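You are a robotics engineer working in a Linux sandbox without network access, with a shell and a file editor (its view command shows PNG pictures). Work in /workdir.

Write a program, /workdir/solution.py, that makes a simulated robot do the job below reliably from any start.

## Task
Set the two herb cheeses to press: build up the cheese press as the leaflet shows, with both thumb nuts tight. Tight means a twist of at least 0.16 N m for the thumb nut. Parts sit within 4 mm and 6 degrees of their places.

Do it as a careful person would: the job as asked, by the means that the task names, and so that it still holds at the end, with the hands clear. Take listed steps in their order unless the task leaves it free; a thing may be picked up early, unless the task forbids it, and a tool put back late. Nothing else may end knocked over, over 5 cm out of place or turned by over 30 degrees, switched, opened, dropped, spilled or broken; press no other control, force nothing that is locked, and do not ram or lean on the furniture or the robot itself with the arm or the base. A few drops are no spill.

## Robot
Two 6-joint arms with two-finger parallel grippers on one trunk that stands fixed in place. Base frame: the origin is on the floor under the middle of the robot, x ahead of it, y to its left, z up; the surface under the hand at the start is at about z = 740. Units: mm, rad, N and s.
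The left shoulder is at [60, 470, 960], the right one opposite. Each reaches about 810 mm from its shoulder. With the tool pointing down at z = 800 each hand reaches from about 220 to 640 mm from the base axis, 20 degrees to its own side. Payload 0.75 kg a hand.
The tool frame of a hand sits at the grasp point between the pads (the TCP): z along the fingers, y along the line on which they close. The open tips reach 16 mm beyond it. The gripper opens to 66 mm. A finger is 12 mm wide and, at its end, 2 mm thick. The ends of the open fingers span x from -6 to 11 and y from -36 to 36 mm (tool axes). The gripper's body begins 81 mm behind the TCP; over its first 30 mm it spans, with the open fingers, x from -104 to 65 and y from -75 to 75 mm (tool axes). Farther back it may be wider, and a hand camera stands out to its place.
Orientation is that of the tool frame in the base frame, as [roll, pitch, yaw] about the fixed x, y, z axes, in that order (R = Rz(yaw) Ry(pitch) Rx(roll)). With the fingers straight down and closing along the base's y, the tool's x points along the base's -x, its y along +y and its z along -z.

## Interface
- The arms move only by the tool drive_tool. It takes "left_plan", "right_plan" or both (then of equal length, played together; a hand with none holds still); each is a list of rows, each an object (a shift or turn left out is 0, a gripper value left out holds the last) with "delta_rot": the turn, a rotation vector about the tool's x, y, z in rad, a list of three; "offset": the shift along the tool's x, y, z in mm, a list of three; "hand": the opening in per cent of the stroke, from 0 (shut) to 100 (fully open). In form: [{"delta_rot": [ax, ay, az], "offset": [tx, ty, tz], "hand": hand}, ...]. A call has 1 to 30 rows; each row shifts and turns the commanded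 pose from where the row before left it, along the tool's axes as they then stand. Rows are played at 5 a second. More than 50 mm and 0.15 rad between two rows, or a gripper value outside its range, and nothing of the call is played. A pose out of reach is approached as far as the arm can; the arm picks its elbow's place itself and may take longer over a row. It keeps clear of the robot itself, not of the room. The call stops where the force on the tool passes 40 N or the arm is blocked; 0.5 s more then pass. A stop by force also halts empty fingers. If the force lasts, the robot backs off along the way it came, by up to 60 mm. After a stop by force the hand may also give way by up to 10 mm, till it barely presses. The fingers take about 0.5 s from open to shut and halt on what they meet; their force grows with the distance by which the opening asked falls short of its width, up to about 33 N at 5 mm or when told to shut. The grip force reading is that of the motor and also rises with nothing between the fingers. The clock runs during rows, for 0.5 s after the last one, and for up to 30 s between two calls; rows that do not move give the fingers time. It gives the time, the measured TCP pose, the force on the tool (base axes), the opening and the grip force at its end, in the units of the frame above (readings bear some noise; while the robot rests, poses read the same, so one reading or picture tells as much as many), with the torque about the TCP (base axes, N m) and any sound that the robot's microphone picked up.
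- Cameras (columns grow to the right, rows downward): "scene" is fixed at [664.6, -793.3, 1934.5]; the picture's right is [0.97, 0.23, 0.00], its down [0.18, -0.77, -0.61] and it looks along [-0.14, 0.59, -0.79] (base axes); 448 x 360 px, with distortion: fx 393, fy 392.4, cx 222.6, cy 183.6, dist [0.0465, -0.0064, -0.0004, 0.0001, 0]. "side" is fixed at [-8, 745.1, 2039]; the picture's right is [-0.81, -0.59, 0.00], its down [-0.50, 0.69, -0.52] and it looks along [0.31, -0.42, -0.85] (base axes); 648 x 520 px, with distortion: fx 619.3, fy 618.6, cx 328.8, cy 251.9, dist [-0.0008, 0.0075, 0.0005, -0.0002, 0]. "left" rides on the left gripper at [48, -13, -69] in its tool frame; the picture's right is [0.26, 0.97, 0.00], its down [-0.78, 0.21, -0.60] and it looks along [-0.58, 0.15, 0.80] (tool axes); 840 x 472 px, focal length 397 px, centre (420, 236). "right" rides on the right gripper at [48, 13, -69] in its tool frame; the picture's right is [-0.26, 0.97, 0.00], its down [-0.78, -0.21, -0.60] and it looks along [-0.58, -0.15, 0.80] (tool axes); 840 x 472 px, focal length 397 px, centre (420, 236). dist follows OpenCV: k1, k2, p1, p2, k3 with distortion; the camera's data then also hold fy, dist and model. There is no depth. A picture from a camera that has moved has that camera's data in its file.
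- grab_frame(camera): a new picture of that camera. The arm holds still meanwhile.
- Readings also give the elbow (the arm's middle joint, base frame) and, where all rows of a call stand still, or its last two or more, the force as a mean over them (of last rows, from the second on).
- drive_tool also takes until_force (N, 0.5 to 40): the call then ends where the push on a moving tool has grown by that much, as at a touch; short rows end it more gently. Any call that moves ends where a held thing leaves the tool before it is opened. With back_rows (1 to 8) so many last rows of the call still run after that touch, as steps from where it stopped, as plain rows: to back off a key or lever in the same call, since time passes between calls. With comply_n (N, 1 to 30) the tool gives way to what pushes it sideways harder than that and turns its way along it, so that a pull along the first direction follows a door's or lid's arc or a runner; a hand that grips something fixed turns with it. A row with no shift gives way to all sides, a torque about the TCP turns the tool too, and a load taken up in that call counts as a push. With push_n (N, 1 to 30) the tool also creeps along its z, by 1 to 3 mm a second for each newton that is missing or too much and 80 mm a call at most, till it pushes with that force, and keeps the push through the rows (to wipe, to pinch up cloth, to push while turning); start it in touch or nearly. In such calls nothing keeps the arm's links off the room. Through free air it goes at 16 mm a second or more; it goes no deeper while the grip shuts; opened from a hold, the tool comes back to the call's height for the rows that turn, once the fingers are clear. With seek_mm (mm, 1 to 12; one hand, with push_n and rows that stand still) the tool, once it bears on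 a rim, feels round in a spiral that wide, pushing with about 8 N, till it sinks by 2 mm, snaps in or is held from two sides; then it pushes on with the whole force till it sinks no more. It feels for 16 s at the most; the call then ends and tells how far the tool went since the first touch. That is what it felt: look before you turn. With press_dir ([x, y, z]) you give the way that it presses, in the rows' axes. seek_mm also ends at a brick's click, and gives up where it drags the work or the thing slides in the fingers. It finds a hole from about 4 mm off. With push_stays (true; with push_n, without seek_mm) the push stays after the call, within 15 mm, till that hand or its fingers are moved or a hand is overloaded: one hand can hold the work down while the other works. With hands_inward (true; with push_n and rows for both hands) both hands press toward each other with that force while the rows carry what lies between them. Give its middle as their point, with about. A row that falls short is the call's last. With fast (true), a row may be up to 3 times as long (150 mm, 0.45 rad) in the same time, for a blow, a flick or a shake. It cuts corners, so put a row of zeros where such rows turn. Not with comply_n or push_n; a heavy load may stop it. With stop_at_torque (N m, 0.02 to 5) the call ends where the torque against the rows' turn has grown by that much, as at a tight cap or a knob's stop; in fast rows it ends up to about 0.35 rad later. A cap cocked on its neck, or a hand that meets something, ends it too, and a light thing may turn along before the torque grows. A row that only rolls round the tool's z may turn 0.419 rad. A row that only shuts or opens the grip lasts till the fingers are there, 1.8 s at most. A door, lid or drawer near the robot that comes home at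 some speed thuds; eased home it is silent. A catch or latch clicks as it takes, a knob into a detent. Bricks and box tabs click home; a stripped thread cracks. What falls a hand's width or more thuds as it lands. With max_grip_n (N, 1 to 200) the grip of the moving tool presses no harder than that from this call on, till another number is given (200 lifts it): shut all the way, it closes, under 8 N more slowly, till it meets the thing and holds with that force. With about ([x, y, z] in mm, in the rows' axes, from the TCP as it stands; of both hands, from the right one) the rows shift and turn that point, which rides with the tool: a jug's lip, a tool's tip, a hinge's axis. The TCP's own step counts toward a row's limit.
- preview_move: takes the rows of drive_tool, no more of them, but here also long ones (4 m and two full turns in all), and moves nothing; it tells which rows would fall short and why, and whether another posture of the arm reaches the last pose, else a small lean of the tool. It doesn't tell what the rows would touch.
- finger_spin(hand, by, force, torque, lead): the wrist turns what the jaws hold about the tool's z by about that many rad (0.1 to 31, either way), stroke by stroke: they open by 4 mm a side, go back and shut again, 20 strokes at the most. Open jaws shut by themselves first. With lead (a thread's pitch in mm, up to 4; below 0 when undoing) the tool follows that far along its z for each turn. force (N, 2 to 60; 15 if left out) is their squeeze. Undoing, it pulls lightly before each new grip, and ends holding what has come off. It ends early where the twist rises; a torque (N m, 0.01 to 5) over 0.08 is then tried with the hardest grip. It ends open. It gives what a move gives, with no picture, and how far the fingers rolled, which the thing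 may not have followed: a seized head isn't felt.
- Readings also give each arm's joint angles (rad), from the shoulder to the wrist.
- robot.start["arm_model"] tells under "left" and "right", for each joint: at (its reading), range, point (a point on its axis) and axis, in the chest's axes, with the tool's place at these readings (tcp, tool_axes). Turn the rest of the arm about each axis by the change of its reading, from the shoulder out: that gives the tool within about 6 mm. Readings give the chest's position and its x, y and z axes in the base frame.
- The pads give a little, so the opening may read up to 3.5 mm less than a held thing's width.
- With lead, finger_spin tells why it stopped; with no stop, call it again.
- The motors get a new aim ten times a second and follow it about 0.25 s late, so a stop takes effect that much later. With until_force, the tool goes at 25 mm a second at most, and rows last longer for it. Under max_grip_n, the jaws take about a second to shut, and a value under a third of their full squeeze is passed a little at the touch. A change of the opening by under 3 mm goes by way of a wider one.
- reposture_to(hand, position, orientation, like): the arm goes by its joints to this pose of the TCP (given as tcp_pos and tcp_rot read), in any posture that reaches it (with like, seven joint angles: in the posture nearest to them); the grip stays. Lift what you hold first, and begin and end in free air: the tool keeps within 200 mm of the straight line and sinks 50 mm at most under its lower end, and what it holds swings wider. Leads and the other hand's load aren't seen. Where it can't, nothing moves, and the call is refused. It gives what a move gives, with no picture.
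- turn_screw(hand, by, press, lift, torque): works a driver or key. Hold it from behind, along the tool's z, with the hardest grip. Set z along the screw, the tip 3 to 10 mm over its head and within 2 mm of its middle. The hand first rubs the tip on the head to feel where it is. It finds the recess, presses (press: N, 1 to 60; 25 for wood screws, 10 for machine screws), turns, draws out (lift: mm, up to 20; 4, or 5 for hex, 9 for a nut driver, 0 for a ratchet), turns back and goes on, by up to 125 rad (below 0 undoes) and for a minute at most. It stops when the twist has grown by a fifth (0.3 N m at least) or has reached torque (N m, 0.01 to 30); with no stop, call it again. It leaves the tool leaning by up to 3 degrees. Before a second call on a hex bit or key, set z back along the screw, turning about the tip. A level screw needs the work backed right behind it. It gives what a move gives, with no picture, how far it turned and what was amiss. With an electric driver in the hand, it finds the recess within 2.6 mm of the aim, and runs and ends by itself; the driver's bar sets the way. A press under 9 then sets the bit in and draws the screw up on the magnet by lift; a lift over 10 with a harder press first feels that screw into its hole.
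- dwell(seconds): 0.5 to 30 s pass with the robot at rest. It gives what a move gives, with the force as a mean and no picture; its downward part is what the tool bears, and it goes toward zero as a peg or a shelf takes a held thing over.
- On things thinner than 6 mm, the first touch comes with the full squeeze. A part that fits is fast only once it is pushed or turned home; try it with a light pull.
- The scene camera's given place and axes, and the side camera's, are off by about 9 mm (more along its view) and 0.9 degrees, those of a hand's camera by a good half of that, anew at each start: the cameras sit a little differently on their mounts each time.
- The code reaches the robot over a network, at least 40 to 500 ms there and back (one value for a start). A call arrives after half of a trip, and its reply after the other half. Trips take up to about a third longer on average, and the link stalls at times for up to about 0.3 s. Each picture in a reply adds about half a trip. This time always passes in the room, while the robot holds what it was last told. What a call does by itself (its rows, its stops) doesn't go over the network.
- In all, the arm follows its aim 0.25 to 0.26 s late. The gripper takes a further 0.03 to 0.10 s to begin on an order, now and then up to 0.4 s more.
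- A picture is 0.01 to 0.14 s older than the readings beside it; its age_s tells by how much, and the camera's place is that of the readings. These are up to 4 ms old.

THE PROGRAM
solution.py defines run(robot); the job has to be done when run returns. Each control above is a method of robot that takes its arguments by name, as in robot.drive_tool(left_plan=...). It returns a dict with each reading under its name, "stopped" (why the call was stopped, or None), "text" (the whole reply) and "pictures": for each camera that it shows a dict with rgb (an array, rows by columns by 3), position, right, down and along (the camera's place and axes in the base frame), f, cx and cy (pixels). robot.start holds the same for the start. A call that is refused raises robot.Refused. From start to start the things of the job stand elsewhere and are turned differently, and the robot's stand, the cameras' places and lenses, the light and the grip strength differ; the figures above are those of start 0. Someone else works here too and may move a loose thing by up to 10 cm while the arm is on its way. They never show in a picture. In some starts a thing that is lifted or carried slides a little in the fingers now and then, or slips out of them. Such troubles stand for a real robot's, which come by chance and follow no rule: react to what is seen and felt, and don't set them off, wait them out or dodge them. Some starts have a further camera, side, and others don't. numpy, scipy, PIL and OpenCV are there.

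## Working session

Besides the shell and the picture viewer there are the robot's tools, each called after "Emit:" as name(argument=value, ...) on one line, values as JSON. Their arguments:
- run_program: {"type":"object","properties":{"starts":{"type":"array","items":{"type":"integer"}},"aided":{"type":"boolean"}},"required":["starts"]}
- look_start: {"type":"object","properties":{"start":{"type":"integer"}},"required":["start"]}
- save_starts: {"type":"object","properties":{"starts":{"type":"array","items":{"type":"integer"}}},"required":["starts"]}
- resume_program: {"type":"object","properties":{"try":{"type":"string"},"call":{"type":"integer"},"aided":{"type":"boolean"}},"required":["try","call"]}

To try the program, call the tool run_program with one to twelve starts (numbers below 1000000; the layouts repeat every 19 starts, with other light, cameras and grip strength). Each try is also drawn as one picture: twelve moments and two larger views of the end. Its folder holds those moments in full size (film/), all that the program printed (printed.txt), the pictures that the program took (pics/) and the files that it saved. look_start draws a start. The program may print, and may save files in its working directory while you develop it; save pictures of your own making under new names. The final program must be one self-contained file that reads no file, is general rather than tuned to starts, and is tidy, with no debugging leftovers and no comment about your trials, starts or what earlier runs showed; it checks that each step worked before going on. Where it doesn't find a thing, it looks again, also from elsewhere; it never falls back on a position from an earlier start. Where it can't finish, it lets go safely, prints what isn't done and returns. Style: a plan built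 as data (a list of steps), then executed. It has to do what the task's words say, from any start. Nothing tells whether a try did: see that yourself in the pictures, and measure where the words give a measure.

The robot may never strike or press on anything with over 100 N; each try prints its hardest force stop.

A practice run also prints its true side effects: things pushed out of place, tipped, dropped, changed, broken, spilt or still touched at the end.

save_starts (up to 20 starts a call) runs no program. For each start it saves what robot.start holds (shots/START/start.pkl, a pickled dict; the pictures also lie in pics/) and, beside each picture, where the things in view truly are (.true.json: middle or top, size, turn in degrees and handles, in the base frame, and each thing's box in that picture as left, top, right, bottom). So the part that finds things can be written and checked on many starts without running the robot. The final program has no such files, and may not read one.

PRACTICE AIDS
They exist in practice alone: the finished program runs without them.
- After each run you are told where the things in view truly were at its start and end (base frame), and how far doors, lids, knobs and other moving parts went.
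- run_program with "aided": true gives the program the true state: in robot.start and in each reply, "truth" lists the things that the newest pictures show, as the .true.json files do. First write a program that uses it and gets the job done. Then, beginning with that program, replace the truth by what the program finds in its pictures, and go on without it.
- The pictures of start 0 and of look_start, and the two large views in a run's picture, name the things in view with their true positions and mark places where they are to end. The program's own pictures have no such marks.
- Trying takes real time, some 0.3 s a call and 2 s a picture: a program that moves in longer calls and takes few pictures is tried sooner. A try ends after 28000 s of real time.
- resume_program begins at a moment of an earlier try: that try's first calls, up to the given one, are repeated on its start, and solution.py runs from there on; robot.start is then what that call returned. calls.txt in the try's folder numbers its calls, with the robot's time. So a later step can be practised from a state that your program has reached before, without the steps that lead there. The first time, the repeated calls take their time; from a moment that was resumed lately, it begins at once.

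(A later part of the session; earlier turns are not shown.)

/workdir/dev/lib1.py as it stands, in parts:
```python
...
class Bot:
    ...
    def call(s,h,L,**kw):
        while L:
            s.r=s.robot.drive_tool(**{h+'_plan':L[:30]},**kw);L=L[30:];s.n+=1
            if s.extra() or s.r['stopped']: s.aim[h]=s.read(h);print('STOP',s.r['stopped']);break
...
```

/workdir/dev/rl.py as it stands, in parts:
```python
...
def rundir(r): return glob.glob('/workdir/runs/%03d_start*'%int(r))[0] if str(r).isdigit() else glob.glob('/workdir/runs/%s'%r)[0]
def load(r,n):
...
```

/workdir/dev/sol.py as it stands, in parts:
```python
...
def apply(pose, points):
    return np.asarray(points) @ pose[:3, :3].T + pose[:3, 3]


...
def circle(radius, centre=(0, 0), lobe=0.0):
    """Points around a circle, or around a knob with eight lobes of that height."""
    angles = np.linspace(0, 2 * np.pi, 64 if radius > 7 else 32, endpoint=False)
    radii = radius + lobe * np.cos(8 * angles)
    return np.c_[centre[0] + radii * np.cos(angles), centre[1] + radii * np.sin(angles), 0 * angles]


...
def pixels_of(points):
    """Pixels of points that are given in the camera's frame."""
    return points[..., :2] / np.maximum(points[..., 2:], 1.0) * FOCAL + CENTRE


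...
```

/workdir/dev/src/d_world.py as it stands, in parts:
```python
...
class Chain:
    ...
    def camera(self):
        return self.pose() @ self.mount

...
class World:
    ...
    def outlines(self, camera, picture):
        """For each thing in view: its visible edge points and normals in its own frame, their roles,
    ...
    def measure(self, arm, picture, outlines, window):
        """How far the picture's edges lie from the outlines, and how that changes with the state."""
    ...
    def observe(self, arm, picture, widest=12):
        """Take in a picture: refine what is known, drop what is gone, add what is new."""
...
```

```bash
cd /workdir/dev; sed -n 290,560p src/g_job.py
```

```text
            short = arm.lower(tool_pose(), probes, entry + 5, slack, beyond, feel=True)
            self.check_hold(arm, thing, 0.4)
            for _ in range(2):
                if leeway < short < entry - 6:
                    arm.lift(6)
                    short = arm.lower(tool_pose(), probes, short + 3, slack, beyond, feel=True)
                    self.check_hold(arm, thing, 0.4)
            trace("placed", short=short, error=(inv(seat()) @ thing.pose())[:3, 3], tilt=tilt_of(thing.pose()) / DEG)  #dbg
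            if in_place(thing, seat(), leeway):
                return
            arm.lift(15)
            self.world.doubt(self.parts["base"], 3 * JOSTLED)
        raise Setback(f"the {thing.kind} does not go into its place")

    def let_go(self, arm, thing, support, parent):
        """Open the fingers and draw back; the part is taken to settle straight down on its support's level."""
        near = inv(support) @ thing.pose()
        arm.relax()
        arm.open_to(roomy_gape(arm.transfer.grip.width, arm.pose(), self.terrain()))
        self.world.put(thing, support @ frame(near[:3, 3] * (1, 1, 0), UP * bearing(near[:2, 0])), SEATED, parent)
        arm.lift(30)
        self.move(arm, within_reach(arm, rise(45) @ arm.pose()), 66)

    def set_down(self, arm, thing, tool):
        """Lower the held part on to the table, where it would stand if the tool had this pose."""
        place = tool @ inv(arm.transfer.grasp)
        self.travel(arm, rise(35) @ tool)
        self.check_hold(arm, thing, 1)
        level = self.stance(arm, thing, place, 35, tool)
        if level is not None:
            tool = level
        tool = rise(TABLE - apply(tool @ thing.local, thing.prisms[0].vertices)[:, 2].min()) @ tool
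        self.travel(arm, rise(25) @ tool)
        short = arm.lower(tool, TIPS, 10, 3, 3)
        trace("set", short=short, level=level is not None)  #dbg
        self.let_go(arm, thing, place, None)
        self.world.doubt(thing, SHIFTED / 3)
        self.look(arm, 26)

    def check_seat(self, arm, thing, seat):
        """Look at a part from above and from the side. It counts as seated unless it is not there, or a
        pose outside of its place suits the pictures better."""
        start = self.world.snapshot()
        views = [self.look(arm), *self.inspect(apply(seat(), thing.prisms[0].middle), 260, 1, arm)]
        hoped = self.world.snapshot()
        self.world.restore(start)
        seated = pooled(self.world.review(views, thing, 12))
        self.world.restore(start)
        self.world.doubt(thing, AMISS)
        amiss = pooled(self.world.review(views, thing, 26))
        trace("seat", seated=seated, amiss=amiss, error=(inv(seat()) @ thing.pose())[:3, 3], tilt=tilt_of(thing.pose()) / DEG)  #dbg
        if amiss.sharp < max(seated.sharp + 0.12, 0.45):
            self.world.restore(hoped)
            if seated.share > 0.1 and (seated.coloured < 0.5 or seated.sharp < 0.2):
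                self.lose(thing)
                raise Setback(f"the {thing.kind} did not stay in the press")
        elif not in_place(thing, seat()) or tilt_of(thing.pose()) > 4 * DEG:
            self.world.put(thing, thing.pose(), SEATED)
            raise Setback(f"the {thing.kind} sits askew")

    def fit(self, kind, name, support, place, entry, slack, drop=0):
        """Put a part at a place on its support, and tell whether it is there yet. The part begins to
        engage at `entry` above the pose in which it is let go, lined up to within `slack`, and then
        slides down by `drop`."""
        def seat():
            return self.parts[support].pose() @ frame(place)

        transfer, thing, direct = self.plan(kind, seat() @ rise(drop), entry + 35)
        trace("plan", arm=transfer.arm.side, cost=transfer.cost, direct=direct,  #dbg
              tilt=180 - tilt_of(transfer.grasp) / DEG, at=thing.pose()[:3, 3])  #dbg
        arm, tool = transfer.arm, transfer.goal @ transfer.grasp
        self.take(thing, transfer)
        if not direct:
            self.set_down(arm, thing, tool)
            return False
        self.world.doubt(self.parts[support], JOSTLED)
        self.bring(arm, thing, lambda: seat() @ rise(drop), tool, entry, slack, 0 if drop else 3)
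        self.let_go(arm, thing, seat(), self.parts["base"])
        self.check_seat(arm, thing, seat)
        self.parts[name] = thing
        return True

    def make_room(self):
        """Move a part that the finished press would hem in to a freer place; tell whether none is left."""
        press = Thing("base")
        press.prisms, press.local = FINISHED_PRESS, self.parts["base"].pose()
        for thing in [thing for kind in ("spring", "washer", "nut") for thing in self.world.loose(kind)]:
            ways, later = ways_for(self.arms, thing.kind), self.terrain(thing, besides=[press])
            if not any(hold.cost < 16 for hold in holds(ways, thing.kind, thing.pose(), PICK_HOVER, later).values()):
                goal = press.pose() @ rise(ROD_TOP)
                starts = holds(ways, thing.kind, thing.pose(), PICK_HOVER, self.terrain(thing))
                cost, transfer = self.relay(thing, starts, holds(ways, thing.kind, goal, 0, later), goal, later)
                if cost < 30:
                    self.take(thing, transfer)
                    self.set_down(transfer.arm, thing, transfer.goal @ transfer.grasp)
                    return False
        return True

    # ------------------------------------------------------------------------ screwing

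    def straddle(self, arm, nut, grasps):
        """Look at a nut and lower the open fingers around it, midway in the stroke; return the stroke's poses."""
        self.travel(arm, within_reach(arm, rise(45) @ frame(nut.pose()[:3, 3]) @ grasps[len(grasps) // 2]), 66)
        arm.anchor()
        self.world.doubt(self.parts["base"], JOSTLED)
        self.world.doubt(nut, (0, 0, 1.5, 0, 0, 10 * DEG))
        self.look(arm, 18)
        trace("nut", sighting=nut.sighting, at=nut.local[:3, 3])  #dbg
        if nut.sighting.coloured < 0.5:
            raise Setback("the nut is not seen on its rod")
        tools = frame(nut.pose()[:3, 3]) @ grasps
        arm.open_to(NUT_GAPE)
        if arm.lower(tools[len(tools) // 2], TIPS * (1, 0.5, 1), 18, 1.5) > 3:
            raise Setback("the fingers do not get around the nut")
        arm.learn_droop()
        return tools

    def grip_nut(self, arm):
        arm.shut(200)
        if not arm.grips(GRIPS["nut"][0].width):
            raise Setback("the fingers missed the nut")

    def run_down(self, arm, nut, tools, twists):
        """Screw a nut down by about one and a half turns, and tell whether it has come to a stop.
        The twists that are read while it runs free are added to the list."""
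        angle = (len(tools) - 1) * STROKE_STEP
        sink, back = PITCH * angle / (2 * np.pi), tools[len(tools) // 2::-1]
        pressed = np.array([rise(-depth) for depth in np.linspace(1.5, 1.5 + sink, len(tools))])
        for _ in range(1 + int(8 / angle)):
            arm.sweep_to(back)
            self.grip_nut(arm)
            nearly_home = nut.local[2, 3] - sink < NUT_HOME + 1.8
            stopped = arm.sweep(pressed @ tools, 0.05 if nearly_home else 0.145, stop_at_torque=0.14)
            trace("stroke", stopped=stopped, twist=arm.twist, force=arm.force, off=apply(arm.pose(), PAD) - apply(nut.pose(), KNOB))  #dbg
            if not stopped:
                twists.append(arm.twist)
                nut.local = nut.local @ rise(-sink) @ spin(-angle)
            arm.open_to(NUT_GAPE)
            if stopped:
                break
            tools = rise(-sink) @ tools
            back = tools[::-1]
        return stopped

    def tighten(self, name):
        """Run a nut down to its washer, then twist it till the wrist's torque shows that it is tight."""
        nut, twists, stopped = self.parts[name], [], False
        on_rod = [part for part in self.parts.values() if norm((part.pose() - nut.pose())[:2, 3]) < 6]
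        arm, grasps = longest_stroke(self.arms, frame(nut.pose()[:3, 3]), self.terrain(*on_rod))
        trace("arc", arm=arm.side, n=len(grasps), tilt=180 - tilt_of(grasps[0]) / DEG)  #dbg
        for _ in range(9):
            tools = self.straddle(arm, nut, grasps)
            if not stopped or nut.local[2, 3] > NUT_HOME + 2.5:
                stopped = self.run_down(arm, nut, tools, twists)
                continue
            enough = np.median([0.1, *twists]) + TIGHT
            arm.sweep_to(tools[len(tools) // 2:max(len(tools) // 2 - 3, 0):-1])
            self.grip_nut(arm)
            twist, stopped = arm.wring(nut.pose()[:3, 3], enough), False
            arm.open_to(NUT_GAPE)
            if twist > enough:
                print(f"The {name} is tight: {twist - enough + TIGHT:.2f} N m beyond its free run.")
                return True
        raise Setback(f"the {name} does not get tight")

    # ------------------------------------------------------------------------ setbacks

    def resting_place(self, arm, thing):
        """A pose of the tool in which the held part stands on a free spot nearby."""
        terrain, choices = self.terrain(), []
        for place in free_places(thing.kind, terrain, self.clutter, thing.pose()[:3, 3]):
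            tools = place @ symmetries(thing.kind) @ arm.transfer.grasp
            cost, number = easiest(arm, tools, PICK_HOVER, gape(arm.transfer.grip.width), terrain)
            if cost < np.inf:
                choices.append((cost + 0.3 * len(choices), tools[number]))
            if len(choices) == 10:
                break
        if not choices:
            raise Setback(f"there is no spot on which to set the {thing.kind} down")
        return min(choices, key=lambda choice: choice[0])[1]

    def free_hands(self):
        """Set a part that is still held down on a free spot, and look for one that has been lost."""
        for arm in self.arms:
            thing = self.held_by(arm)
            if thing is None:
                if arm.opening < 36:
                    arm.open_to(round(arm.opening) + 14)
            elif not arm.grips(arm.transfer.grip.width):
                self.lose(thing)
            else:
                self.set_down(arm, thing, self.resting_place(arm, thing))

    def recover(self):
        self.free_hands()
        if self.parts and not self.press_seen():
            self.find_press()

    def clear_away(self):
        self.free_hands()
        for arm in self.arms:
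            if not arm.parked:
                self.park(arm)
        return True


Step = namedtuple("Step", "title action details")


def fit(name, support, place, entry, slack, drop=0):
    return Step(f"fit the {name}", Job.fit, (name.split()[-1], name, support, place, entry, slack, drop))


def on_rod(name, side, height, slack):
    return fit(name, "base", (side * ROD_X, 0, height), ROD_TOP - height, slack)


PAIR = (("first", -1), ("second", 1))
PLAN = [
    Step("find the parts", Job.survey, ()),
    fit("tray", "base", (0, 0, 13), 12, 0.8),
    fit("grid", "tray", (0, 0, 4), 18, 0.8),
    *[fit(f"{which} mould", "grid", (side * RING_X, 0, 5), 7, 0.7) for which, side in PAIR],
    *[fit(f"{which} cheese", f"{which} mould", (0, 0, 4), 23, 0.8, drop=33) for which, _ in PAIR],
    *[fit(f"{which} follower", f"{which} mould", (0, 0, 50), 10, 0.6) for which, _ in PAIR],
    Step("make room for the last parts", Job.make_room, ()),
    on_rod("bar", 0, 112, 0.7),
    *[on_rod(f"{which} spring", side, 128, 0.6) for which, side in PAIR],
    *[on_rod(f"{which} washer", side, 164, 0.6) for which, side in PAIR],
    *[on_rod(f"{which} nut", side, 178, 0.5) for which, side in PAIR],
    *[Step(f"tighten the {which} nut", Job.tighten, (f"{which} nut",)) for which, _ in PAIR],
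]


def persevere(job, step, setbacks):
    """Try a step till it has worked, clearing up after each setback; tell whether it has."""
    upset = False
    for _ in range(ATTEMPTS):
        try:
            if upset:
                job.recover()
            upset = False
            if step.action(job, *step.details):
                return True
        except setbacks as setback:
            print(f"Setback while trying to {step.title}: {setback}")
            trace("SETBACK", why=str(setback))  #dbg
            upset = True
    return False


def run(robot):
    job, setbacks = Job(robot), (Setback, robot.Refused, np.linalg.LinAlgError)
    to_do = list(PLAN)
    job, to_do = resume(job, to_do)  #dbg
    while to_do and persevere(job, to_do[0], setbacks):
        to_do.pop(0)
        checkpoint(job, to_do)  #dbg
    if not persevere(job, Step("clear the hands", Job.clear_away, ()), setbacks):
        print("The hands could not be cleared.")
    print("Not done: " + "; ".join(step.title for step in to_do) if to_do else "The cheeses are set to press.")
```

```bash
cd /workdir/runs; ls -d 032*; for s in 3 7; do echo == $s; grep -v -E " (lower|lift|held|truth|wring|stroke) " 032_start$s/trace.txt | sed -n 1,75p | cut -c1-190; done
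```

```text
032_start10
032_start12
032_start15
032_start16
032_start19
032_start2
032_start20
032_start3
032_start4
032_start6
032_start7
032_start9
== 3
48 step name=fit the tray t=153.30 cpu=23.15 wall=155.82
48 plan arm=left cost=2.60 direct=False tilt=0.00 at=[380.86 129.99 740.72]
52 hover sighting=(0.56 0.59 1.00 1.00) moved=[-0.98 -0.30 -0.11]
58 hover sighting=(0.44 0.65 1.00 1.00) moved=[-0.07 0.31 -0.06]
66 down short=-0.48
67 shut opening=2.30
79 set short=-0.35 level=True
84 plan arm=right cost=4.18 direct=True tilt=0.00 at=[259.48 29.36 740.27]
90 hover sighting=(0.51 0.56 1.00 1.00) moved=[-1.10 -1.06 0.36]
96 hover sighting=(0.38 0.58 1.00 1.00) moved=[0.15 0.25 0.07]
104 down short=-1.06
105 shut opening=1.90
124 placed short=-1.60 error=[0.45 -0.19 -1.66] tilt=0.74
131 seat seated=(1.52 0.58 1.00 0.13) amiss=(1.52 0.58 1.00 0.14) error=[0.38 -0.30 -0.22] tilt=0.28
131 step name=fit the grid t=317.00 cpu=37.07 wall=314.26
131 plan arm=left cost=8.10 direct=True tilt=38.00 at=[584.57 87.97 739.72]
135 hover sighting=(0.31 0.49 0.89 0.57) moved=[0.25 0.06 -0.01]
142 hover sighting=(0.44 0.52 0.89 0.47) moved=[-0.90 0.54 0.04]
148 down short=-1.22
149 shut opening=7.00
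166 placed short=0.09 error=[1.07 -0.99 0.68] tilt=1.31
174 seat seated=(1.19 0.78 0.97 0.72) amiss=(1.19 0.82 0.97 0.72) error=[1.86 -1.76 0.43] tilt=0.98
174 step name=fit the first mould t=411.10 cpu=49.77 wall=402.27
174 plan arm=left cost=9.34 direct=True tilt=38.00 at=[381.76 356.20 739.69]
178 hover sighting=(1.00 0.52 1.00 0.80) moved=[-0.60 0.75 -0.06]
183 hover sighting=(1.00 0.45 1.00 0.38) moved=[-0.20 -0.01 0.00]
192 down short=0.06
193 shut opening=59.00
211 jiggle force=[-1.50 2.40 8.50]
212 placed short=14.23 error=[-0.27 -2.82 13.85] tilt=1.56
215 SETBACK why=the mould has turned too far in the fingers
226 set short=0.23 level=True
234 plan arm=right cost=3.20 direct=True tilt=12.00 at=[319.81 -0.85 739.01]
238 hover sighting=(0.93 0.34 1.00 0.60) moved=[-0.21 -0.13 0.04]
240 SETBACK why=the mould is not where it was
240 plan arm=right cost=3.19 direct=True tilt=12.00 at=[320.39 -1.48 739.97]
243 hover sighting=(0.93 0.40 1.00 1.00) moved=[-0.39 0.30 -0.04]
249 hover sighting=(0.94 0.32 1.00 0.96) moved=[-0.03 0.07 -0.00]
251 SETBACK why=the mould is not where it was
251 plan arm=right cost=3.20 direct=True tilt=12.00 at=[320.48 -1.53 739.97]
254 hover sighting=(0.91 0.43 1.00 0.96) moved=[-0.43 0.40 -0.03]
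259 hover sighting=(0.95 0.31 1.00 0.98) moved=[-0.10 -0.28 -0.01]
261 SETBACK why=the mould is not where it was
261 plan arm=right cost=3.20 direct=True tilt=12.00 at=[320.59 -1.55 739.97]
264 hover sighting=(0.93 0.50 1.00 1.00) moved=[-0.47 0.18 -0.02]
268 hover sighting=(0.95 0.24 1.00 0.88) moved=[-0.01 0.11 0.02]
270 SETBACK why=the mould is not where it was
270 plan arm=right cost=3.21 direct=True tilt=12.00 at=[320.71 -1.55 739.97]
273 hover sighting=(0.93 0.41 1.00 1.00) moved=[-0.58 0.34 -0.03]
278 hover sighting=(0.95 0.28 1.00 0.88) moved=[-0.37 -0.12 0.01]
280 SETBACK why=the mould is not where it was
280 plan arm=right cost=3.20 direct=True tilt=12.00 at=[320.60 -1.53 739.98]
283 hover sighting=(0.90 0.43 1.00 1.00) moved=[-0.38 0.12 0.00]
288 hover sighting=(0.94 0.26 1.00 0.41) moved=[0.27 0.44 0.03]
290 SETBACK why=the mould is not where it was
290 plan arm=right cost=3.21 direct=True tilt=12.00 at=[320.75 -1.42 739.97]
293 hover sighting=(0.94 0.41 1.00 1.00) moved=[-0.64 0.13 0.01]
298 hover sighting=(0.95 0.36 1.00 0.95) moved=[0.07 -0.13 -0.01]
310 down short=-0.55
311 shut opening=58.30
325 jiggle force=[-0.50 -1.60 3.10]
327 placed short=5.18 error=[7.46 2.10 5.73] tilt=2.37
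343 placed short=-0.89 error=[0.61 0.31 -0.56] tilt=0.69
350 seat seated=(1.84 0.64 1.00 0.64) amiss=(1.84 0.61 1.00 0.65) error=[-0.58 -1.22 -1.53] tilt=0.52
350 step name=fit the second mould t=770.00 cpu=95.18 wall=738.35
350 plan arm=left cost=13.03 direct=True tilt=44.00 at=[581.66 311.92 740.25]
354 hover sighting=(0.46 0.64 1.00 0.67) moved=[0.39 0.33 -0.01]
360 hover sighting=(0.69 0.26 0.86 0.19) moved=[-0.40 -1.36 0.00]
363 SETBACK why=the mould is not where it was
363 plan arm=left cost=12.99 direct=True tilt=44.00 at=[582.08 312.23 739.98]
367 hover sighting=(0.45 0.58 0.98 0.69) moved=[-0.82 -0.52 0.06]
373 hover sighting=(0.70 0.40 0.87 0.18) moved=[0.00 0.00 0.00]
376 SETBACK why=the mould is not where it was
376 plan arm=left cost=13.04 direct=True tilt=44.00 at=[582.24 312.29 739.98]
380 hover sighting=(0.42 0.71 0.97 0.54) moved=[-0.86 -0.56 0.08]
== 7
47 step name=fit the tray t=129.90 cpu=22.12 wall=130.42
47 plan arm=left cost=2.24 direct=False tilt=0.00 at=[355.91 280.20 740.25]
52 hover sighting=(0.52 0.78 1.00 1.00) moved=[-0.28 -0.53 0.06]
58 hover sighting=(0.45 0.66 0.79 0.79) moved=[0.42 -0.17 -0.03]
66 down short=-0.43
67 shut opening=2.20
69 SOUND l=heard: thud
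73 plan arm=left cost=2.23 direct=False tilt=0.00 at=[354.30 202.15 740.03]
76 hover sighting=(0.53 0.79 1.00 1.00) moved=[0.29 -0.51 0.06]
82 hover sighting=(0.46 0.76 0.96 0.96) moved=[0.38 -0.28 -0.00]
91 down short=-0.81
92 shut opening=2.30
94 SOUND l=heard: thud
98 plan arm=left cost=2.23 direct=False tilt=0.00 at=[351.23 186.80 740.02]
101 hover sighting=(0.53 0.81 0.99 0.99) moved=[0.24 -0.74 0.08]
107 hover sighting=(0.46 0.77 0.99 0.99) moved=[0.39 -0.19 -0.02]
115 down short=-0.19
116 shut opening=2.00
127 set short=-0.45 level=True
132 plan arm=right cost=5.66 direct=True tilt=12.00 at=[319.68 90.64 740.73]
138 hover sighting=(0.49 0.79 1.00 1.00) moved=[0.24 -2.20 -0.13]
145 hover sighting=(0.43 0.69 0.88 0.88) moved=[-0.65 0.32 -0.08]
152 down short=0.29
153 shut opening=2.30
172 placed short=-2.34 error=[0.34 0.96 -1.00] tilt=0.64
180 seat seated=(1.31 0.60 1.00 0.13) amiss=(1.30 0.55 1.00 0.12) error=[-1.05 0.45 -0.45] tilt=0.21
180 step name=fit the grid t=325.50 cpu=44.59 wall=329.28
180 plan arm=left cost=2.25 direct=False tilt=0.00 at=[531.55 233.57 740.02]
184 hover sighting=(0.59 0.78 1.00 0.61) moved=[-0.15 2.19 0.09]
190 hover sighting=(0.55 0.75 1.00 0.54) moved=[-0.08 0.02 0.07]
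198 down short=-1.32
199 shut opening=7.10
210 set short=1.88 level=True
215 plan arm=right cost=4.44 direct=True tilt=22.00 at=[320.93 58.03 741.02]
221 hover sighting=(0.48 0.60 1.00 0.64) moved=[0.47 -1.29 0.23]
227 hover sighting=(0.55 0.47 0.94 0.51) moved=[-0.16 -0.03 0.05]
236 down short=0.15
237 shut opening=7.00
251 jiggle force=[-1.20 -0.50 1.70]
255 placed short=12.71 error=[3.60 -1.53 13.37] tilt=3.96
273 placed short=0.04 error=[0.50 -1.49 0.32] tilt=0.22
281 seat seated=(1.39 0.70 0.95 0.67) amiss=(1.39 0.70 0.94 0.67) error=[0.98 -1.66 0.71] tilt=1.17
281 step name=fit the first mould t=480.40 cpu=66.73 wall=482.93
281 plan arm=left cost=4.68 direct=False tilt=22.00 at=[653.45 199.29 739.27]
285 hover sighting=(0.61 0.50 1.00 0.93) moved=[-0.26 -0.13 0.02]
291 hover sighting=(0.81 0.63 0.99 0.89) moved=[-0.67 -0.07 0.01]
300 down short=0.42
301 shut opening=58.70
313 set short=1.44 level=True
318 plan arm=right cost=4.27 direct=True tilt=22.00 at=[380.86 26.83 739.93]
323 hover sighting=(0.53 0.33 1.00 1.00) moved=[0.79 -1.06 0.16]
325 SETBACK why=the mould is not where it was
325 plan arm=right cost=4.27 direct=True tilt=22.00 at=[380.87 26.20 739.97]
328 hover sighting=(0.49 0.44 0.98 0.94) moved=[0.70 0.19 0.06]
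333 hover sighting=(0.78 0.49 0.60 0.51) moved=[-0.45 -0.57 -0.13]
335 SETBACK why=the mould is not where it was
335 plan arm=right cost=4.27 direct=True tilt=22.00 at=[380.86 26.17 739.96]
338 hover sighting=(0.48 0.59 0.40 0.40) moved=[-0.06 -0.81 -0.04]
340 SETBACK why=the mould is not where it was
340 plan arm=right cost=4.28 direct=True tilt=22.00 at=[380.85 26.23 739.98]
343 hover sighting=(0.48 0.45 0.98 0.98) moved=[0.71 0.27 0.06]
349 hover sighting=(0.77 0.50 0.65 0.57) moved=[-0.29 -0.21 0.08]
359 down short=-1.53
360 shut opening=58.70
376 placed short=-2.22 error=[-2.27 4.09 -1.19] tilt=1.23
394 placed short=-1.42 error=[-3.09 2.58 -0.84] tilt=1.40
409 placed short=-0.71 error=[-3.56 3.91 -2.45] tilt=1.22
426 placed short=-0.06 error=[-1.57 2.37 0.13] tilt=0.46
434 seat seated=(1.63 0.61 1.00 0.74) amiss=(1.61 0.65 0.99 0.67) error=[-0.78 1.94 -1.68] tilt=0.77
434 step name=fit the second mould t=727.90 cpu=109.48 wall=732.02
434 plan arm=left cost=2.23 direct=False tilt=0.00 at=[542.61 436.20 738.77]
438 hover sighting=(0.93 0.69 0.96 0.96) moved=[0.79 0.33 -0.07]
443 hover sighting=(1.00 0.62 0.96 0.96) moved=[-0.08 0.08 0.01]
454 down short=-0.15
455 shut opening=58.90
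```

```bash
cd /workdir/dev; cat ov.py zoom.py rl.py dbg.py edit.py; cat tj.py
```

```text
import sys,glob
from sheet import sheet
d=glob.glob('/workdir/runs/%s*'%sys.argv[1])[0];sc=float(sys.argv[2])
f=[sorted(glob.glob(d+'/ov_%04d_*'%int(n)))[-1] for n in sys.argv[3:]]
sheet(f,2 if sc>.65 else 3,'/workdir/view/a.png',sc,sys.argv[3:])
# zoom.py run call x0 y0 x1 y1 scale : overlay after the fit, enlarged
from rl import *
import sys
def zoom(r,n,box,sc,dots=True):
    job,arm,pic,w=load(r,n);job.world.observe(arm,pic,w)
    x0,y0,x1,y1=box
    im=cv2.imread(rundir(r)+'/raw_%04d.png'%int(n))[y0:y1,x0:x1];im=cv2.resize(im,None,fx=sc,fy=sc,interpolation=cv2.INTER_CUBIC)
    cam=arm.camera()
    for t,o in job.world.outlines(cam,pic).items() if dots else ():
        for u in pixels_of(apply(inv(cam)@t.pose(),o[0])): cv2.circle(im,tuple(((u+.5-(x0,y0))*sc).astype(int).tolist()),1,(255,0,255),-1)
    return im
if __name__=='__main__':
    a=sys.argv;cv2.imwrite('/workdir/view/a.png',zoom(a[1],a[2],list(map(int,a[3:7])),float(a[7])))
# replay a look offline: rl.py run call -> returns job, arm, picture
from dbg import *
import os
def rundir(r): return glob.glob('/workdir/runs/%03d_start*'%int(r))[0] if str(r).isdigit() else glob.glob('/workdir/runs/%s'%r)[0]
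def load(r,n):
    d=rundir(r);n=int(n)
    _,job=pickle.load(open(d+'/look_%04d.pkl'%n,'rb'))
    for t in job.world.things: t.prisms=KINDS[t.kind].prisms;t.pinned=getattr(t,'pinned',t.kind=='base')
    side,q,op,tint,widest=job.dbg
    arm=[a for a in job.arms if a.side==side][0]
    rgb=cv2.imread(d+'/raw_%04d.png'%n)[...,::-1]
    pic=Picture(rgb,q,op,tint);pic.mask_fingers(arm.mount)
    return job,arm,pic,widest
sol.trace=lambda *a,**k:None
import numpy as np,cv2,pickle,glob,re,time
import sol
from sol import *
from sheet import sheet
np.set_printoptions(precision=2,suppress=True,linewidth=170)
PAL=np.array([(90,160,90),(255,255,255),(40,40,40),(0,0,255),(80,150,220),(255,0,0),(128,0,128)],np.uint8)
def joints(r,h):
    M=np.eye(4);M[:3,:3]=Rotation.from_euler('xyz',r[h+'_tcp_rot']).as_matrix();M[:3,3]=r[h+'_tcp_pos'];return backward(h,M)
def overlay(w,arm,pic,sc=1):
    im=cv2.resize(pic.image[...,::-1].astype(np.uint8),None,fx=sc,fy=sc,interpolation=cv2.INTER_CUBIC)
    cam=arm.camera()
    for t,o in w.outlines(cam,pic).items():
        U=pixels_of(apply(inv(cam)@t.pose(),o[0]))
        for u in U: cv2.circle(im,tuple(((u+.5)*sc).astype(int).tolist()),1,(255,0,255),-1)
        cv2.putText(im,'%s %.1f %.1f %.1f %.1f'%(t.kind[:3],*t.sighting),tuple((U.mean(0)*sc).astype(int).tolist()),0,.45,(0,0,160),1)
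    return im
def truthpose(t):
    return frame((*t['centre'][:2],t['foot_top_z'][0]),(0,0,t['yaw']*DEG))
def sub(p,*pairs):
    p='/workdir/dev/src/'+p if '/' not in p else p
    s=open(p).read()
    for a,b in pairs:
        assert s.count(a)==1,(p,a,s.count(a))
        s=s.replace(a,b)
    open(p,'w').write(s)
def between(p,a,b,new):
    p='/workdir/dev/src/'+p if '/' not in p else p
    s=open(p).read();assert s.count(a)==1,(a,s.count(a))
    i=s.index(a);j=s.index(b,i+1) if b else len(s)
    open(p,'w').write(s[:i]+new+s[j:])
from top import *
from rl import *
def last(r,n=None):
    f=sorted(glob.glob(rundir(r)+'/ck_*.pkl'));f=[x for x in f if n is None or int(x[-8:-4])<=int(n)][-1]
    job=pickle.load(open(f,'rb'))[1]
    for t in job.world.things: t.prisms=KINDS[t.kind].prisms
    return job
if __name__=='__main__':
    ims=[]
    for r in sys.argv[1:]:
        job=last(*r.split(':'));ims.append(top(job))
        c=job.clutter;m=(c.as_map(c.bare)*100+c.as_map(c.foreign&~c.bare)*255)[80:440,120:780][::-1,::-1];ims.append(cv2.cvtColor(m.copy(),8))
        print(r,[(t.kind,*t.pose()[:3,3].round().astype(int).tolist(),round(t.evidence,1)) for t in job.world.things if t.parent is None])
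    sheet(ims,2,'/workdir/view/a.png',1)
```

```bash
cd /workdir/dev; cat > zz.py <<'E'
# zz.py run:call[:x0:y0:x1:y1] ... : raw above, overlay (found-sharp green, else magenta) below
from rl import *
import sys
def one(spec):
    a=spec.split(':');r,n=a[0],a[1]
    r=r if '_' in r else '032_start'+r
    job,arm,pic,w=load(r,n);job.world.observe(arm,pic,w)
    x0,y0,x1,y1=map(int,a[2:6]) if len(a)>2 else (190,0,650,380)
    sc=560/(x1-x0)
    raw=cv2.resize(cv2.imread(rundir(r)+'/raw_%04d.png'%int(n))[y0:y1,x0:x1],None,fx=sc,fy=sc,interpolation=cv2.INTER_CUBIC)
    im=raw.copy();cam=arm.camera();O=job.world.outlines(cam,pic)
    job.world.measure(arm,pic,O,2);owners,roles,offsets,found,g,points=job.world.dbg
    for u,o,f in zip(pixels_of(apply(inv(cam),points)),offsets,found): cv2.circle(im,tuple(((u+.5-(x0,y0))*sc).astype(int).tolist()),1,(0,160,0) if f and abs(o)<1.3 else (255,0,255),-1)
    print(spec,[(t.kind,*np.round(t.sighting,2).tolist()) for t in O if t.sighting.share>.2])
    return np.vstack([raw,im])
ims=[one(s) for s in sys.argv[1:]]
H=max(i.shape[0] for i in ims)
cv2.imwrite('/workdir/view/a.png',np.hstack([np.pad(i,((0,H-i.shape[0]),(0,0),(0,0))) for i in ims]))
E
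OMP_NUM_THREADS=1 python zz.py 3:268 3:360 7:338
```

```text
3:268 [('base', 0.28, 0.77, 0.75, 0.75), ('tray', 0.21, 0.55, 0.97, 0.16), ('mould', 0.95, 0.25, 1.0, 0.91)]
3:360 [('mould', 0.69, 0.32, 0.89, 0.19)]
7:338 [('mould', 1.0, 0.64, 0.73, 0.33), ('tray', 0.44, 0.7, 0.55, 0.3), ('grid', 0.22, 0.64, 0.98, 0.71), ('mould', 0.47, 0.61, 0.41, 0.41)]
```

View /workdir/view/a.png

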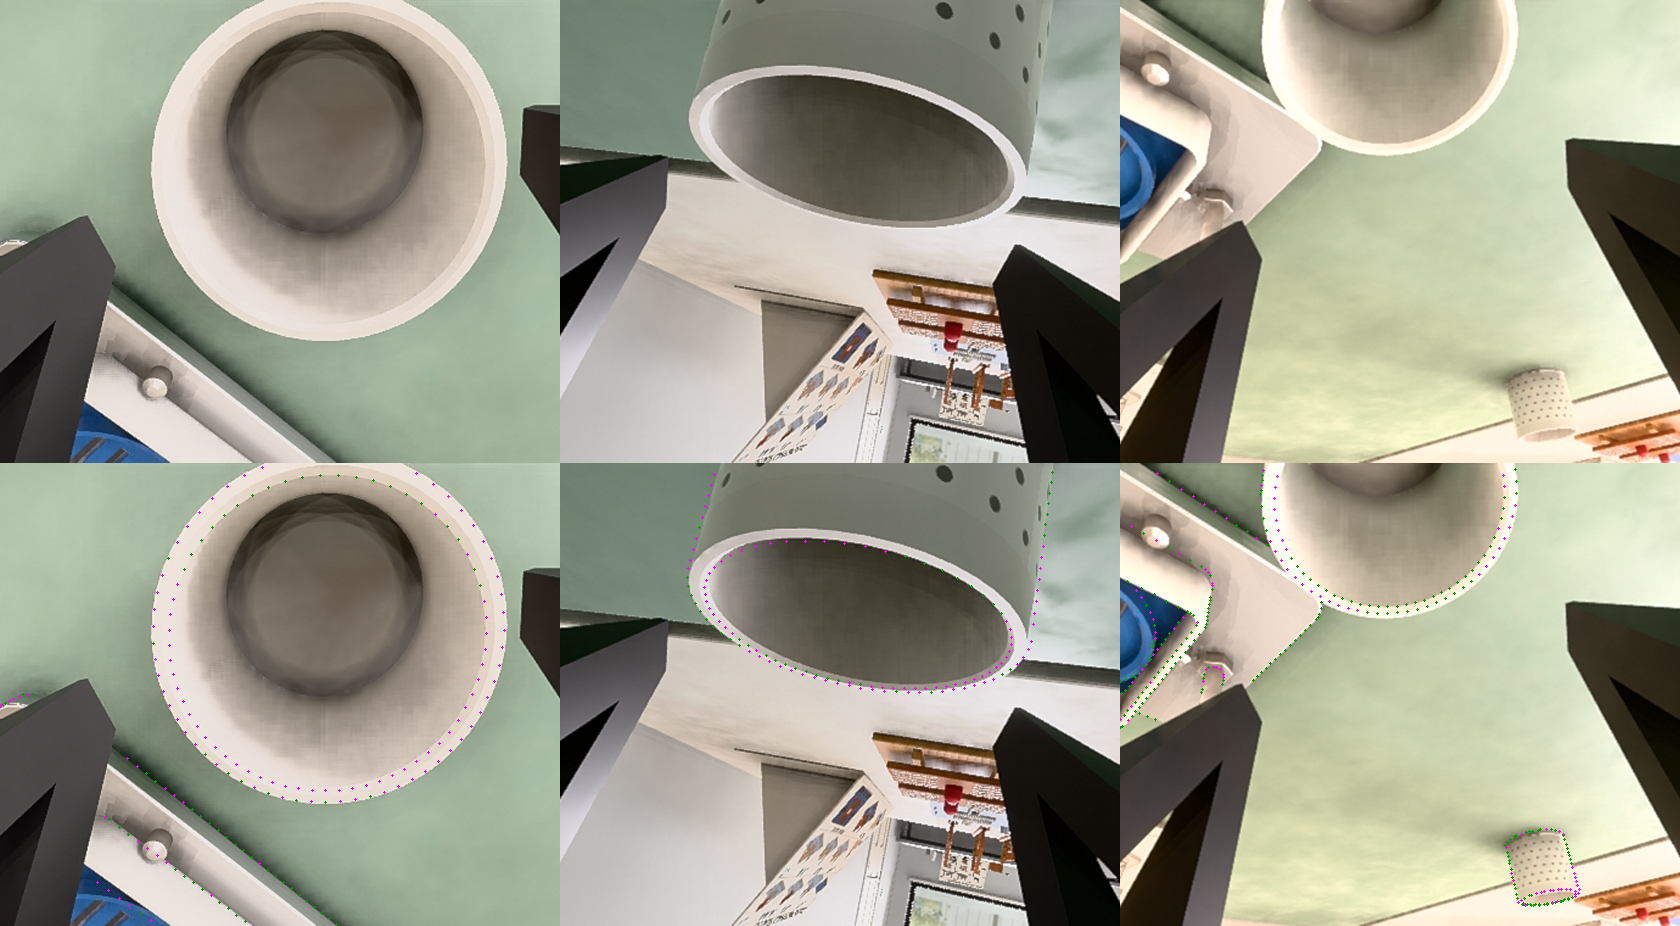

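```bash
cd /workdir/runs; for s in 3 7 15; do echo == $s; grep -v -E " (lower|lift|held|truth|wring|stroke|hover|down|shut) " 032_start$s/trace.txt | awk '/first cheese/{f=1} f' | head -16 | cut -c1-190; done; echo; grep -h " seat " 032*/trace.txt | wc -l;  for s in 032*; do awk -v s=$s '/ step /{n=$5" "$6} / seat /{print s,n,$0}' $s/trace.txt | grep cheese | cut -c5-170; done
```

```text
== 3
436 step name=fit the first cheese t=983.30 cpu=118.05 wall=930.77
436 plan arm=right cost=3.80 direct=True tilt=0.00 at=[420.02 -314.27 748.53]
472 placed short=0.12 error=[-0.93 0.59 0.30] tilt=0.53
479 seat seated=(1.16 0.42 0.75 0.21) amiss=(1.19 0.55 0.75 0.17) error=[1.48 -0.60 -3.78] tilt=6.02
479 SETBACK why=the cheese sits askew
479 plan arm=right cost=3.81 direct=True tilt=0.00 at=[510.07 -500.48 740.71]
513 jiggle force=[-0.40 -1.70 4.90]
519 jiggle force=[2.30 2.40 -1.20]
531 jiggle force=[0.40 2.00 -1.90]
535 placed short=12.16 error=[0.91 -0.04 12.41] tilt=0.87
552 jiggle force=[-0.50 -1.10 1.60]
564 jiggle force=[0.50 0.30 -0.10]
579 jiggle force=[0.00 -0.30 4.60]
580 placed short=11.05 error=[0.63 -1.29 12.18] tilt=0.81
596 jiggle force=[-0.50 -1.20 5.40]
605 jiggle force=[1.10 1.00 4.50]
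== 7
515 step name=fit the first cheese t=855.50 cpu=127.82 wall=856.71
515 plan arm=right cost=7.42 direct=True tilt=22.00 at=[369.11 -57.91 739.55]
552 placed short=-1.48 error=[-0.91 -1.03 -1.75] tilt=1.89
559 seat seated=(1.26 0.48 0.44 0.25) amiss=(1.09 0.48 0.74 0.48) error=[-0.38 -2.37 -0.07] tilt=5.58
604 SETBACK why=the cheese did not stay in the press
604 plan arm=right cost=7.70 direct=True tilt=22.00 at=[423.87 -321.81 748.45]
641 jiggle force=[1.20 2.00 5.30]
649 jiggle force=[2.00 1.60 -0.40]
666 jiggle force=[-1.60 0.20 -1.50]
673 placed short=14.22 error=[2.44 -0.72 14.35] tilt=0.71
692 jiggle force=[-0.90 -0.70 2.30]
704 jiggle force=[1.80 3.10 -0.50]
723 jiggle force=[3.10 3.10 -0.50]
729 placed short=14.26 error=[0.90 0.96 14.31] tilt=0.76
746 jiggle force=[-0.50 -0.30 0.10]
758 jiggle force=[-2.40 -2.00 -1.70]
== 15
228 step name=fit the first cheese t=431.90 cpu=62.31 wall=456.33
228 plan arm=right cost=6.77 direct=True tilt=22.00 at=[294.69 -153.95 740.13]
265 placed short=0.43 error=[-0.79 -0.00 0.96] tilt=0.94
273 seat seated=(2.00 0.52 0.78 0.32) amiss=(2.00 0.62 0.78 0.30) error=[0.36 -0.07 3.29] tilt=1.73
273 step name=fit the second cheese t=512.30 cpu=70.34 wall=527.40
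273 plan arm=left cost=29.22 direct=True tilt=54.00 at=[645.25 11.13 739.80]
312 placed short=0.52 error=[0.22 -1.16 0.73] tilt=0.05
319 seat seated=(1.00 0.35 0.68 0.36) amiss=(1.00 0.51 0.78 0.33) error=[3.08 -0.52 3.23] tilt=6.84
319 SETBACK why=the cheese sits askew
324 SETBACK why=no arm can bring the cheese to its place
328 SETBACK why=no arm can bring the cheese to its place
332 SETBACK why=no arm can bring the cheese to its place
336 SETBACK why=no arm can bring the cheese to its place
340 SETBACK why=no arm can bring the cheese to its place
344 SETBACK why=no arm can bring the cheese to its place
348 SETBACK why=no arm can bring the cheese to its place

107
start10 first cheese 344 seat seated=(1.51 0.47 0.90 0.34) amiss=(1.50 0.38 0.89 0.35) error=[0.90 2.20 0.04] tilt=2.08
start10 second cheese 413 seat seated=(1.86 0.30 0.67 0.14) amiss=(1.91 0.38 0.70 0.15) error=[-2.07 2.00 2.88] tilt=1.16
start15 first cheese 273 seat seated=(2.00 0.52 0.78 0.32) amiss=(2.00 0.62 0.78 0.30) error=[0.36 -0.07 3.29] tilt=1.73
start15 second cheese 319 seat seated=(1.00 0.35 0.68 0.36) amiss=(1.00 0.51 0.78 0.33) error=[3.08 -0.52 3.23] tilt=6.84
start16 first cheese 314 seat seated=(1.49 0.49 0.67 0.22) amiss=(1.19 0.61 0.68 0.23) error=[-0.18 -0.30 -2.62] tilt=3.16
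start16 second cheese 357 seat seated=(1.57 0.62 0.61 0.30) amiss=(1.23 0.56 0.71 0.39) error=[-1.30 -0.86 1.47] tilt=1.82
start19 first cheese 416 seat seated=(1.12 0.37 0.74 0.43) amiss=(0.78 0.61 0.93 0.49) error=[1.16 -1.40 -4.85] tilt=3.64
start19 second cheese 498 seat seated=(1.46 0.44 0.51 0.15) amiss=(1.48 0.42 0.59 0.26) error=[-0.89 2.75 -0.86] tilt=2.62
start2 first cheese 305 seat seated=(1.32 0.51 0.86 0.45) amiss=(1.27 0.44 0.85 0.42) error=[-0.14 1.42 -2.58] tilt=4.64
start2 second cheese 348 seat seated=(1.13 0.47 0.74 0.20) amiss=(1.28 0.59 0.71 0.33) error=[1.69 0.20 -6.43] tilt=2.95
start20 first cheese 331 seat seated=(1.67 0.57 0.91 0.33) amiss=(1.67 0.64 0.89 0.32) error=[1.68 1.12 0.79] tilt=3.87
start20 second cheese 379 seat seated=(1.57 0.46 0.82 0.31) amiss=(1.43 0.54 0.82 0.37) error=[0.74 -0.47 0.45] tilt=2.36
start3 first cheese 479 seat seated=(1.16 0.42 0.75 0.21) amiss=(1.19 0.55 0.75 0.17) error=[1.48 -0.60 -3.78] tilt=6.02
start4 first cheese 310 seat seated=(1.44 0.57 0.70 0.33) amiss=(1.44 0.59 0.68 0.36) error=[-0.94 1.35 -0.82] tilt=4.19
start4 second cheese 357 seat seated=(1.30 0.45 0.68 0.45) amiss=(1.24 0.54 0.69 0.47) error=[1.79 0.39 0.66] tilt=4.67
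start6 first cheese 278 seat seated=(1.15 0.35 0.53 0.16) amiss=(1.23 0.43 0.71 0.36) error=[-1.49 2.30 -5.51] tilt=5.54
start6 second cheese 323 seat seated=(1.49 0.50 0.62 0.37) amiss=(1.30 0.59 0.64 0.45) error=[1.32 -0.33 -2.66] tilt=2.13
start7 first cheese 559 seat seated=(1.26 0.48 0.44 0.25) amiss=(1.09 0.48 0.74 0.48) error=[-0.38 -2.37 -0.07] tilt=5.58
```

```bash
cd /workdir/dev; ls ../runs/032_start3/look_047* ../runs/032_start7/look_055* ../runs/032_start15/look_031*; OMP_NUM_THREADS=1 python zz.py 3:479:250:0:590:280 7:559:250:0:590:280 15:319:250:0:590:280
```

```text
../runs/032_start15/look_0312.pkl
../runs/032_start15/look_0317.pkl
../runs/032_start15/look_0319.pkl
../runs/032_start3/look_0472.pkl
../runs/032_start3/look_0477.pkl
../runs/032_start3/look_0479.pkl
../runs/032_start7/look_0552.pkl
../runs/032_start7/look_0557.pkl
../runs/032_start7/look_0559.pkl
3:479:250:0:590:280 [('cheese', 0.62, 0.94, 1.0, 1.0), ('follower', 0.91, 0.9, 1.0, 0.73), ('slate', 1.0, 0.84, 1.0, 1.0), ('base', 0.72, 0.91, 0.99, 0.99), ('nut', 0.42, 0.65, 1.0, 1.0), ('tray', 0.63, 0.79, 1.0, 0.0), ('grid', 0.64, 0.74, 0.83, 0.6), ('mould', 0.84, 0.65, 1.0, 0.58), ('mould', 0.79, 0.66, 1.0, 0.49), ('washer', 1.0, 0.71, 1.0, 1.0), ('cheese', 0.54, 0.38, 0.74, 0.1)]
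7:559:250:0:590:280 [('base', 0.81, 0.62, 1.0, 0.99), ('tray', 0.77, 0.65, 1.0, 0.0), ('grid', 0.66, 0.73, 0.79, 0.54), ('mould', 0.93, 0.74, 1.0, 0.6), ('mould', 0.56, 0.76, 0.97, 0.57), ('cheese', 0.9, 0.39, 0.35, 0.18)]
15:319:250:0:590:280 [('base', 0.79, 0.83, 0.99, 0.99), ('tray', 0.8, 0.62, 0.99, 0.01), ('grid', 0.74, 0.76, 0.85, 0.68), ('mould', 0.57, 0.62, 0.97, 0.53), ('mould', 1.0, 0.47, 1.0, 0.59), ('cheese', 0.35, 0.63, 0.93, 0.52), ('cheese', 1.0, 0.41, 0.68, 0.32)]
```

View /workdir/view/a.png

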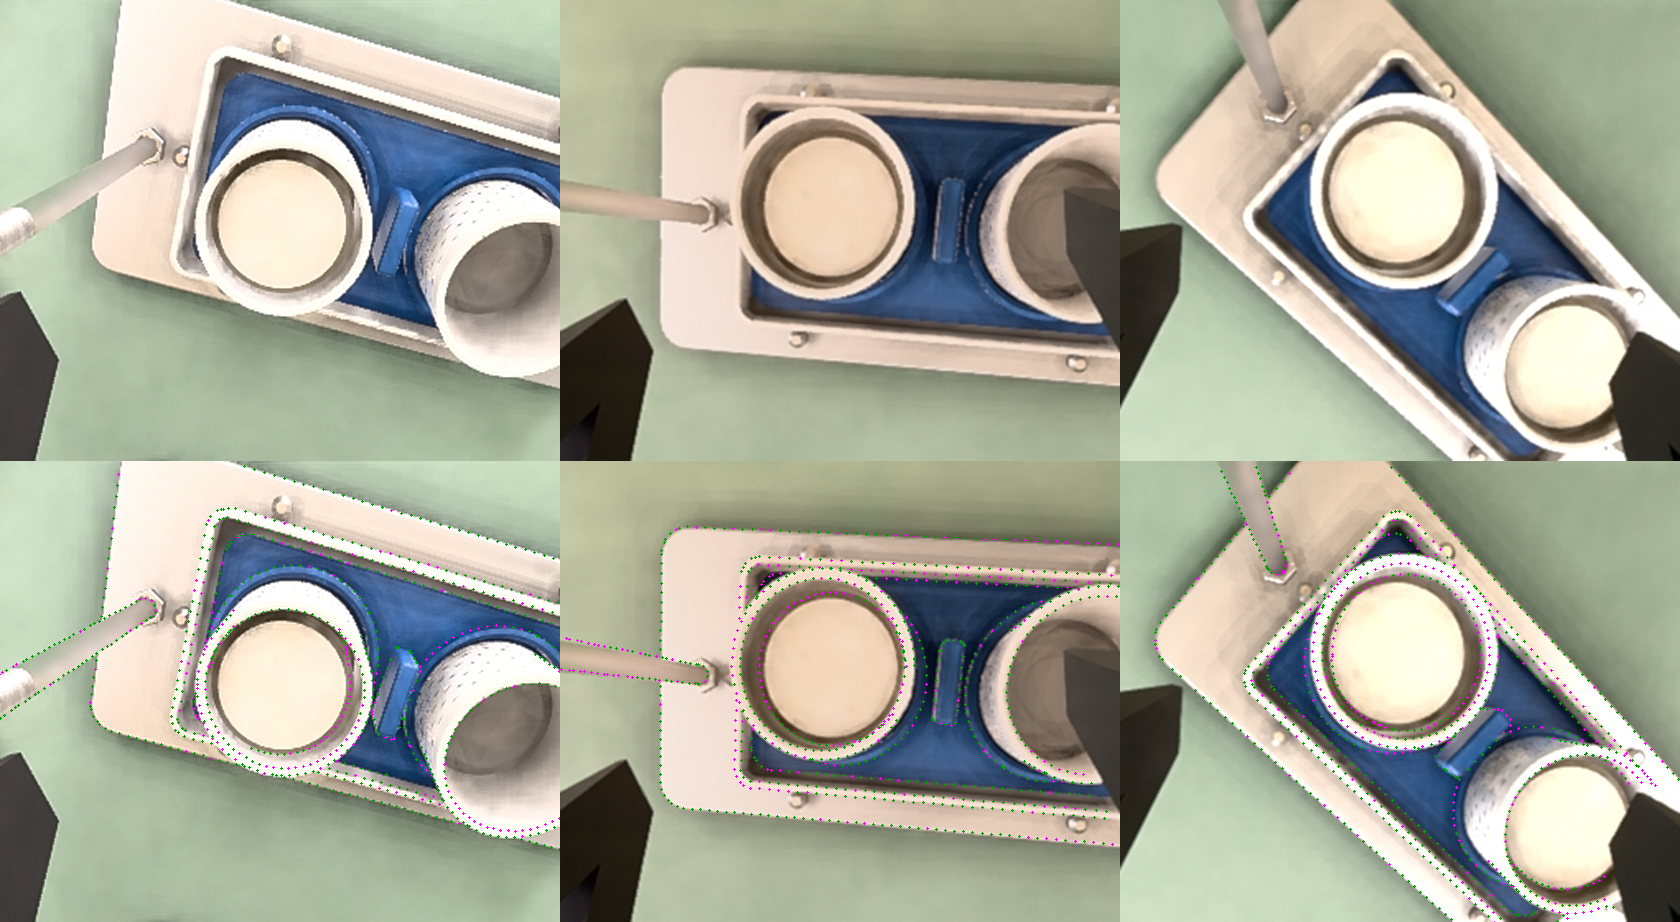

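```bash
cd /workdir/runs; grep -n -E "SOUND|STOPPED|left the fingers" 03[0-2]*/trace.txt 02[5-9]*/trace.txt | grep -v "torque grew" | cut -c1-170; ls 032_start7 | grep -v -E "^(raw|ov|look|tr|ck)_"; sed -n 66,74p 032_start7/calls.txt | cut -c1-300
```

```text
031_start17/trace.txt:711:756 SOUND l=heard: thud, thud
031_start17/trace.txt:712:757 STOPPED why=stopped in row 2 (right hand): the held thing left the tool; the commanded pose is now the
032_start12/trace.txt:697:689 STOPPED why=stopped in row 11 (left hand): the held thing left the tool; the commanded pose is now the
032_start19/trace.txt:22:69 STOPPED why=stopped in row 11 (left hand): the held thing left the tool; the commanded pose is now the
032_start19/trace.txt:23:69 SOUND l=heard: thud
032_start2/trace.txt:507:550 SOUND l=heard: thud
032_start6/trace.txt:507:550 STOPPED why=stopped in row 15 (right hand): the held thing left the tool; the commanded pose is now th
032_start6/trace.txt:508:550 SOUND l=heard: thud
032_start7/trace.txt:22:69 STOPPED why=stopped in row 16 (left hand): the held thing left the tool; the commanded pose is now the
032_start7/trace.txt:23:69 SOUND l=heard: thud
032_start7/trace.txt:46:94 STOPPED why=stopped in row 13 (left hand): the held thing left the tool; the commanded pose is now the
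032_start7/trace.txt:47:94 SOUND l=heard: thud
032_start9/trace.txt:23:107 SOUND l=heard: thud
032_start9/trace.txt:24:108 STOPPED why=stopped in row 1 (left hand): the held thing left the tool; the commanded pose is now the 
calls.txt
fail.pkl
film
film.png
pics
printed.txt
solution.py
trace.txt
66 163.6 s drive_tool
67 164.8 s drive_tool
68 166.2 s drive_tool
69 170.1 s drive_tool
70 171.4 s drive_tool
71 172.3 s reposture_to
72 176.2 s drive_tool
73 176.3 s grab_frame
74 183.8 s drive_tool
```

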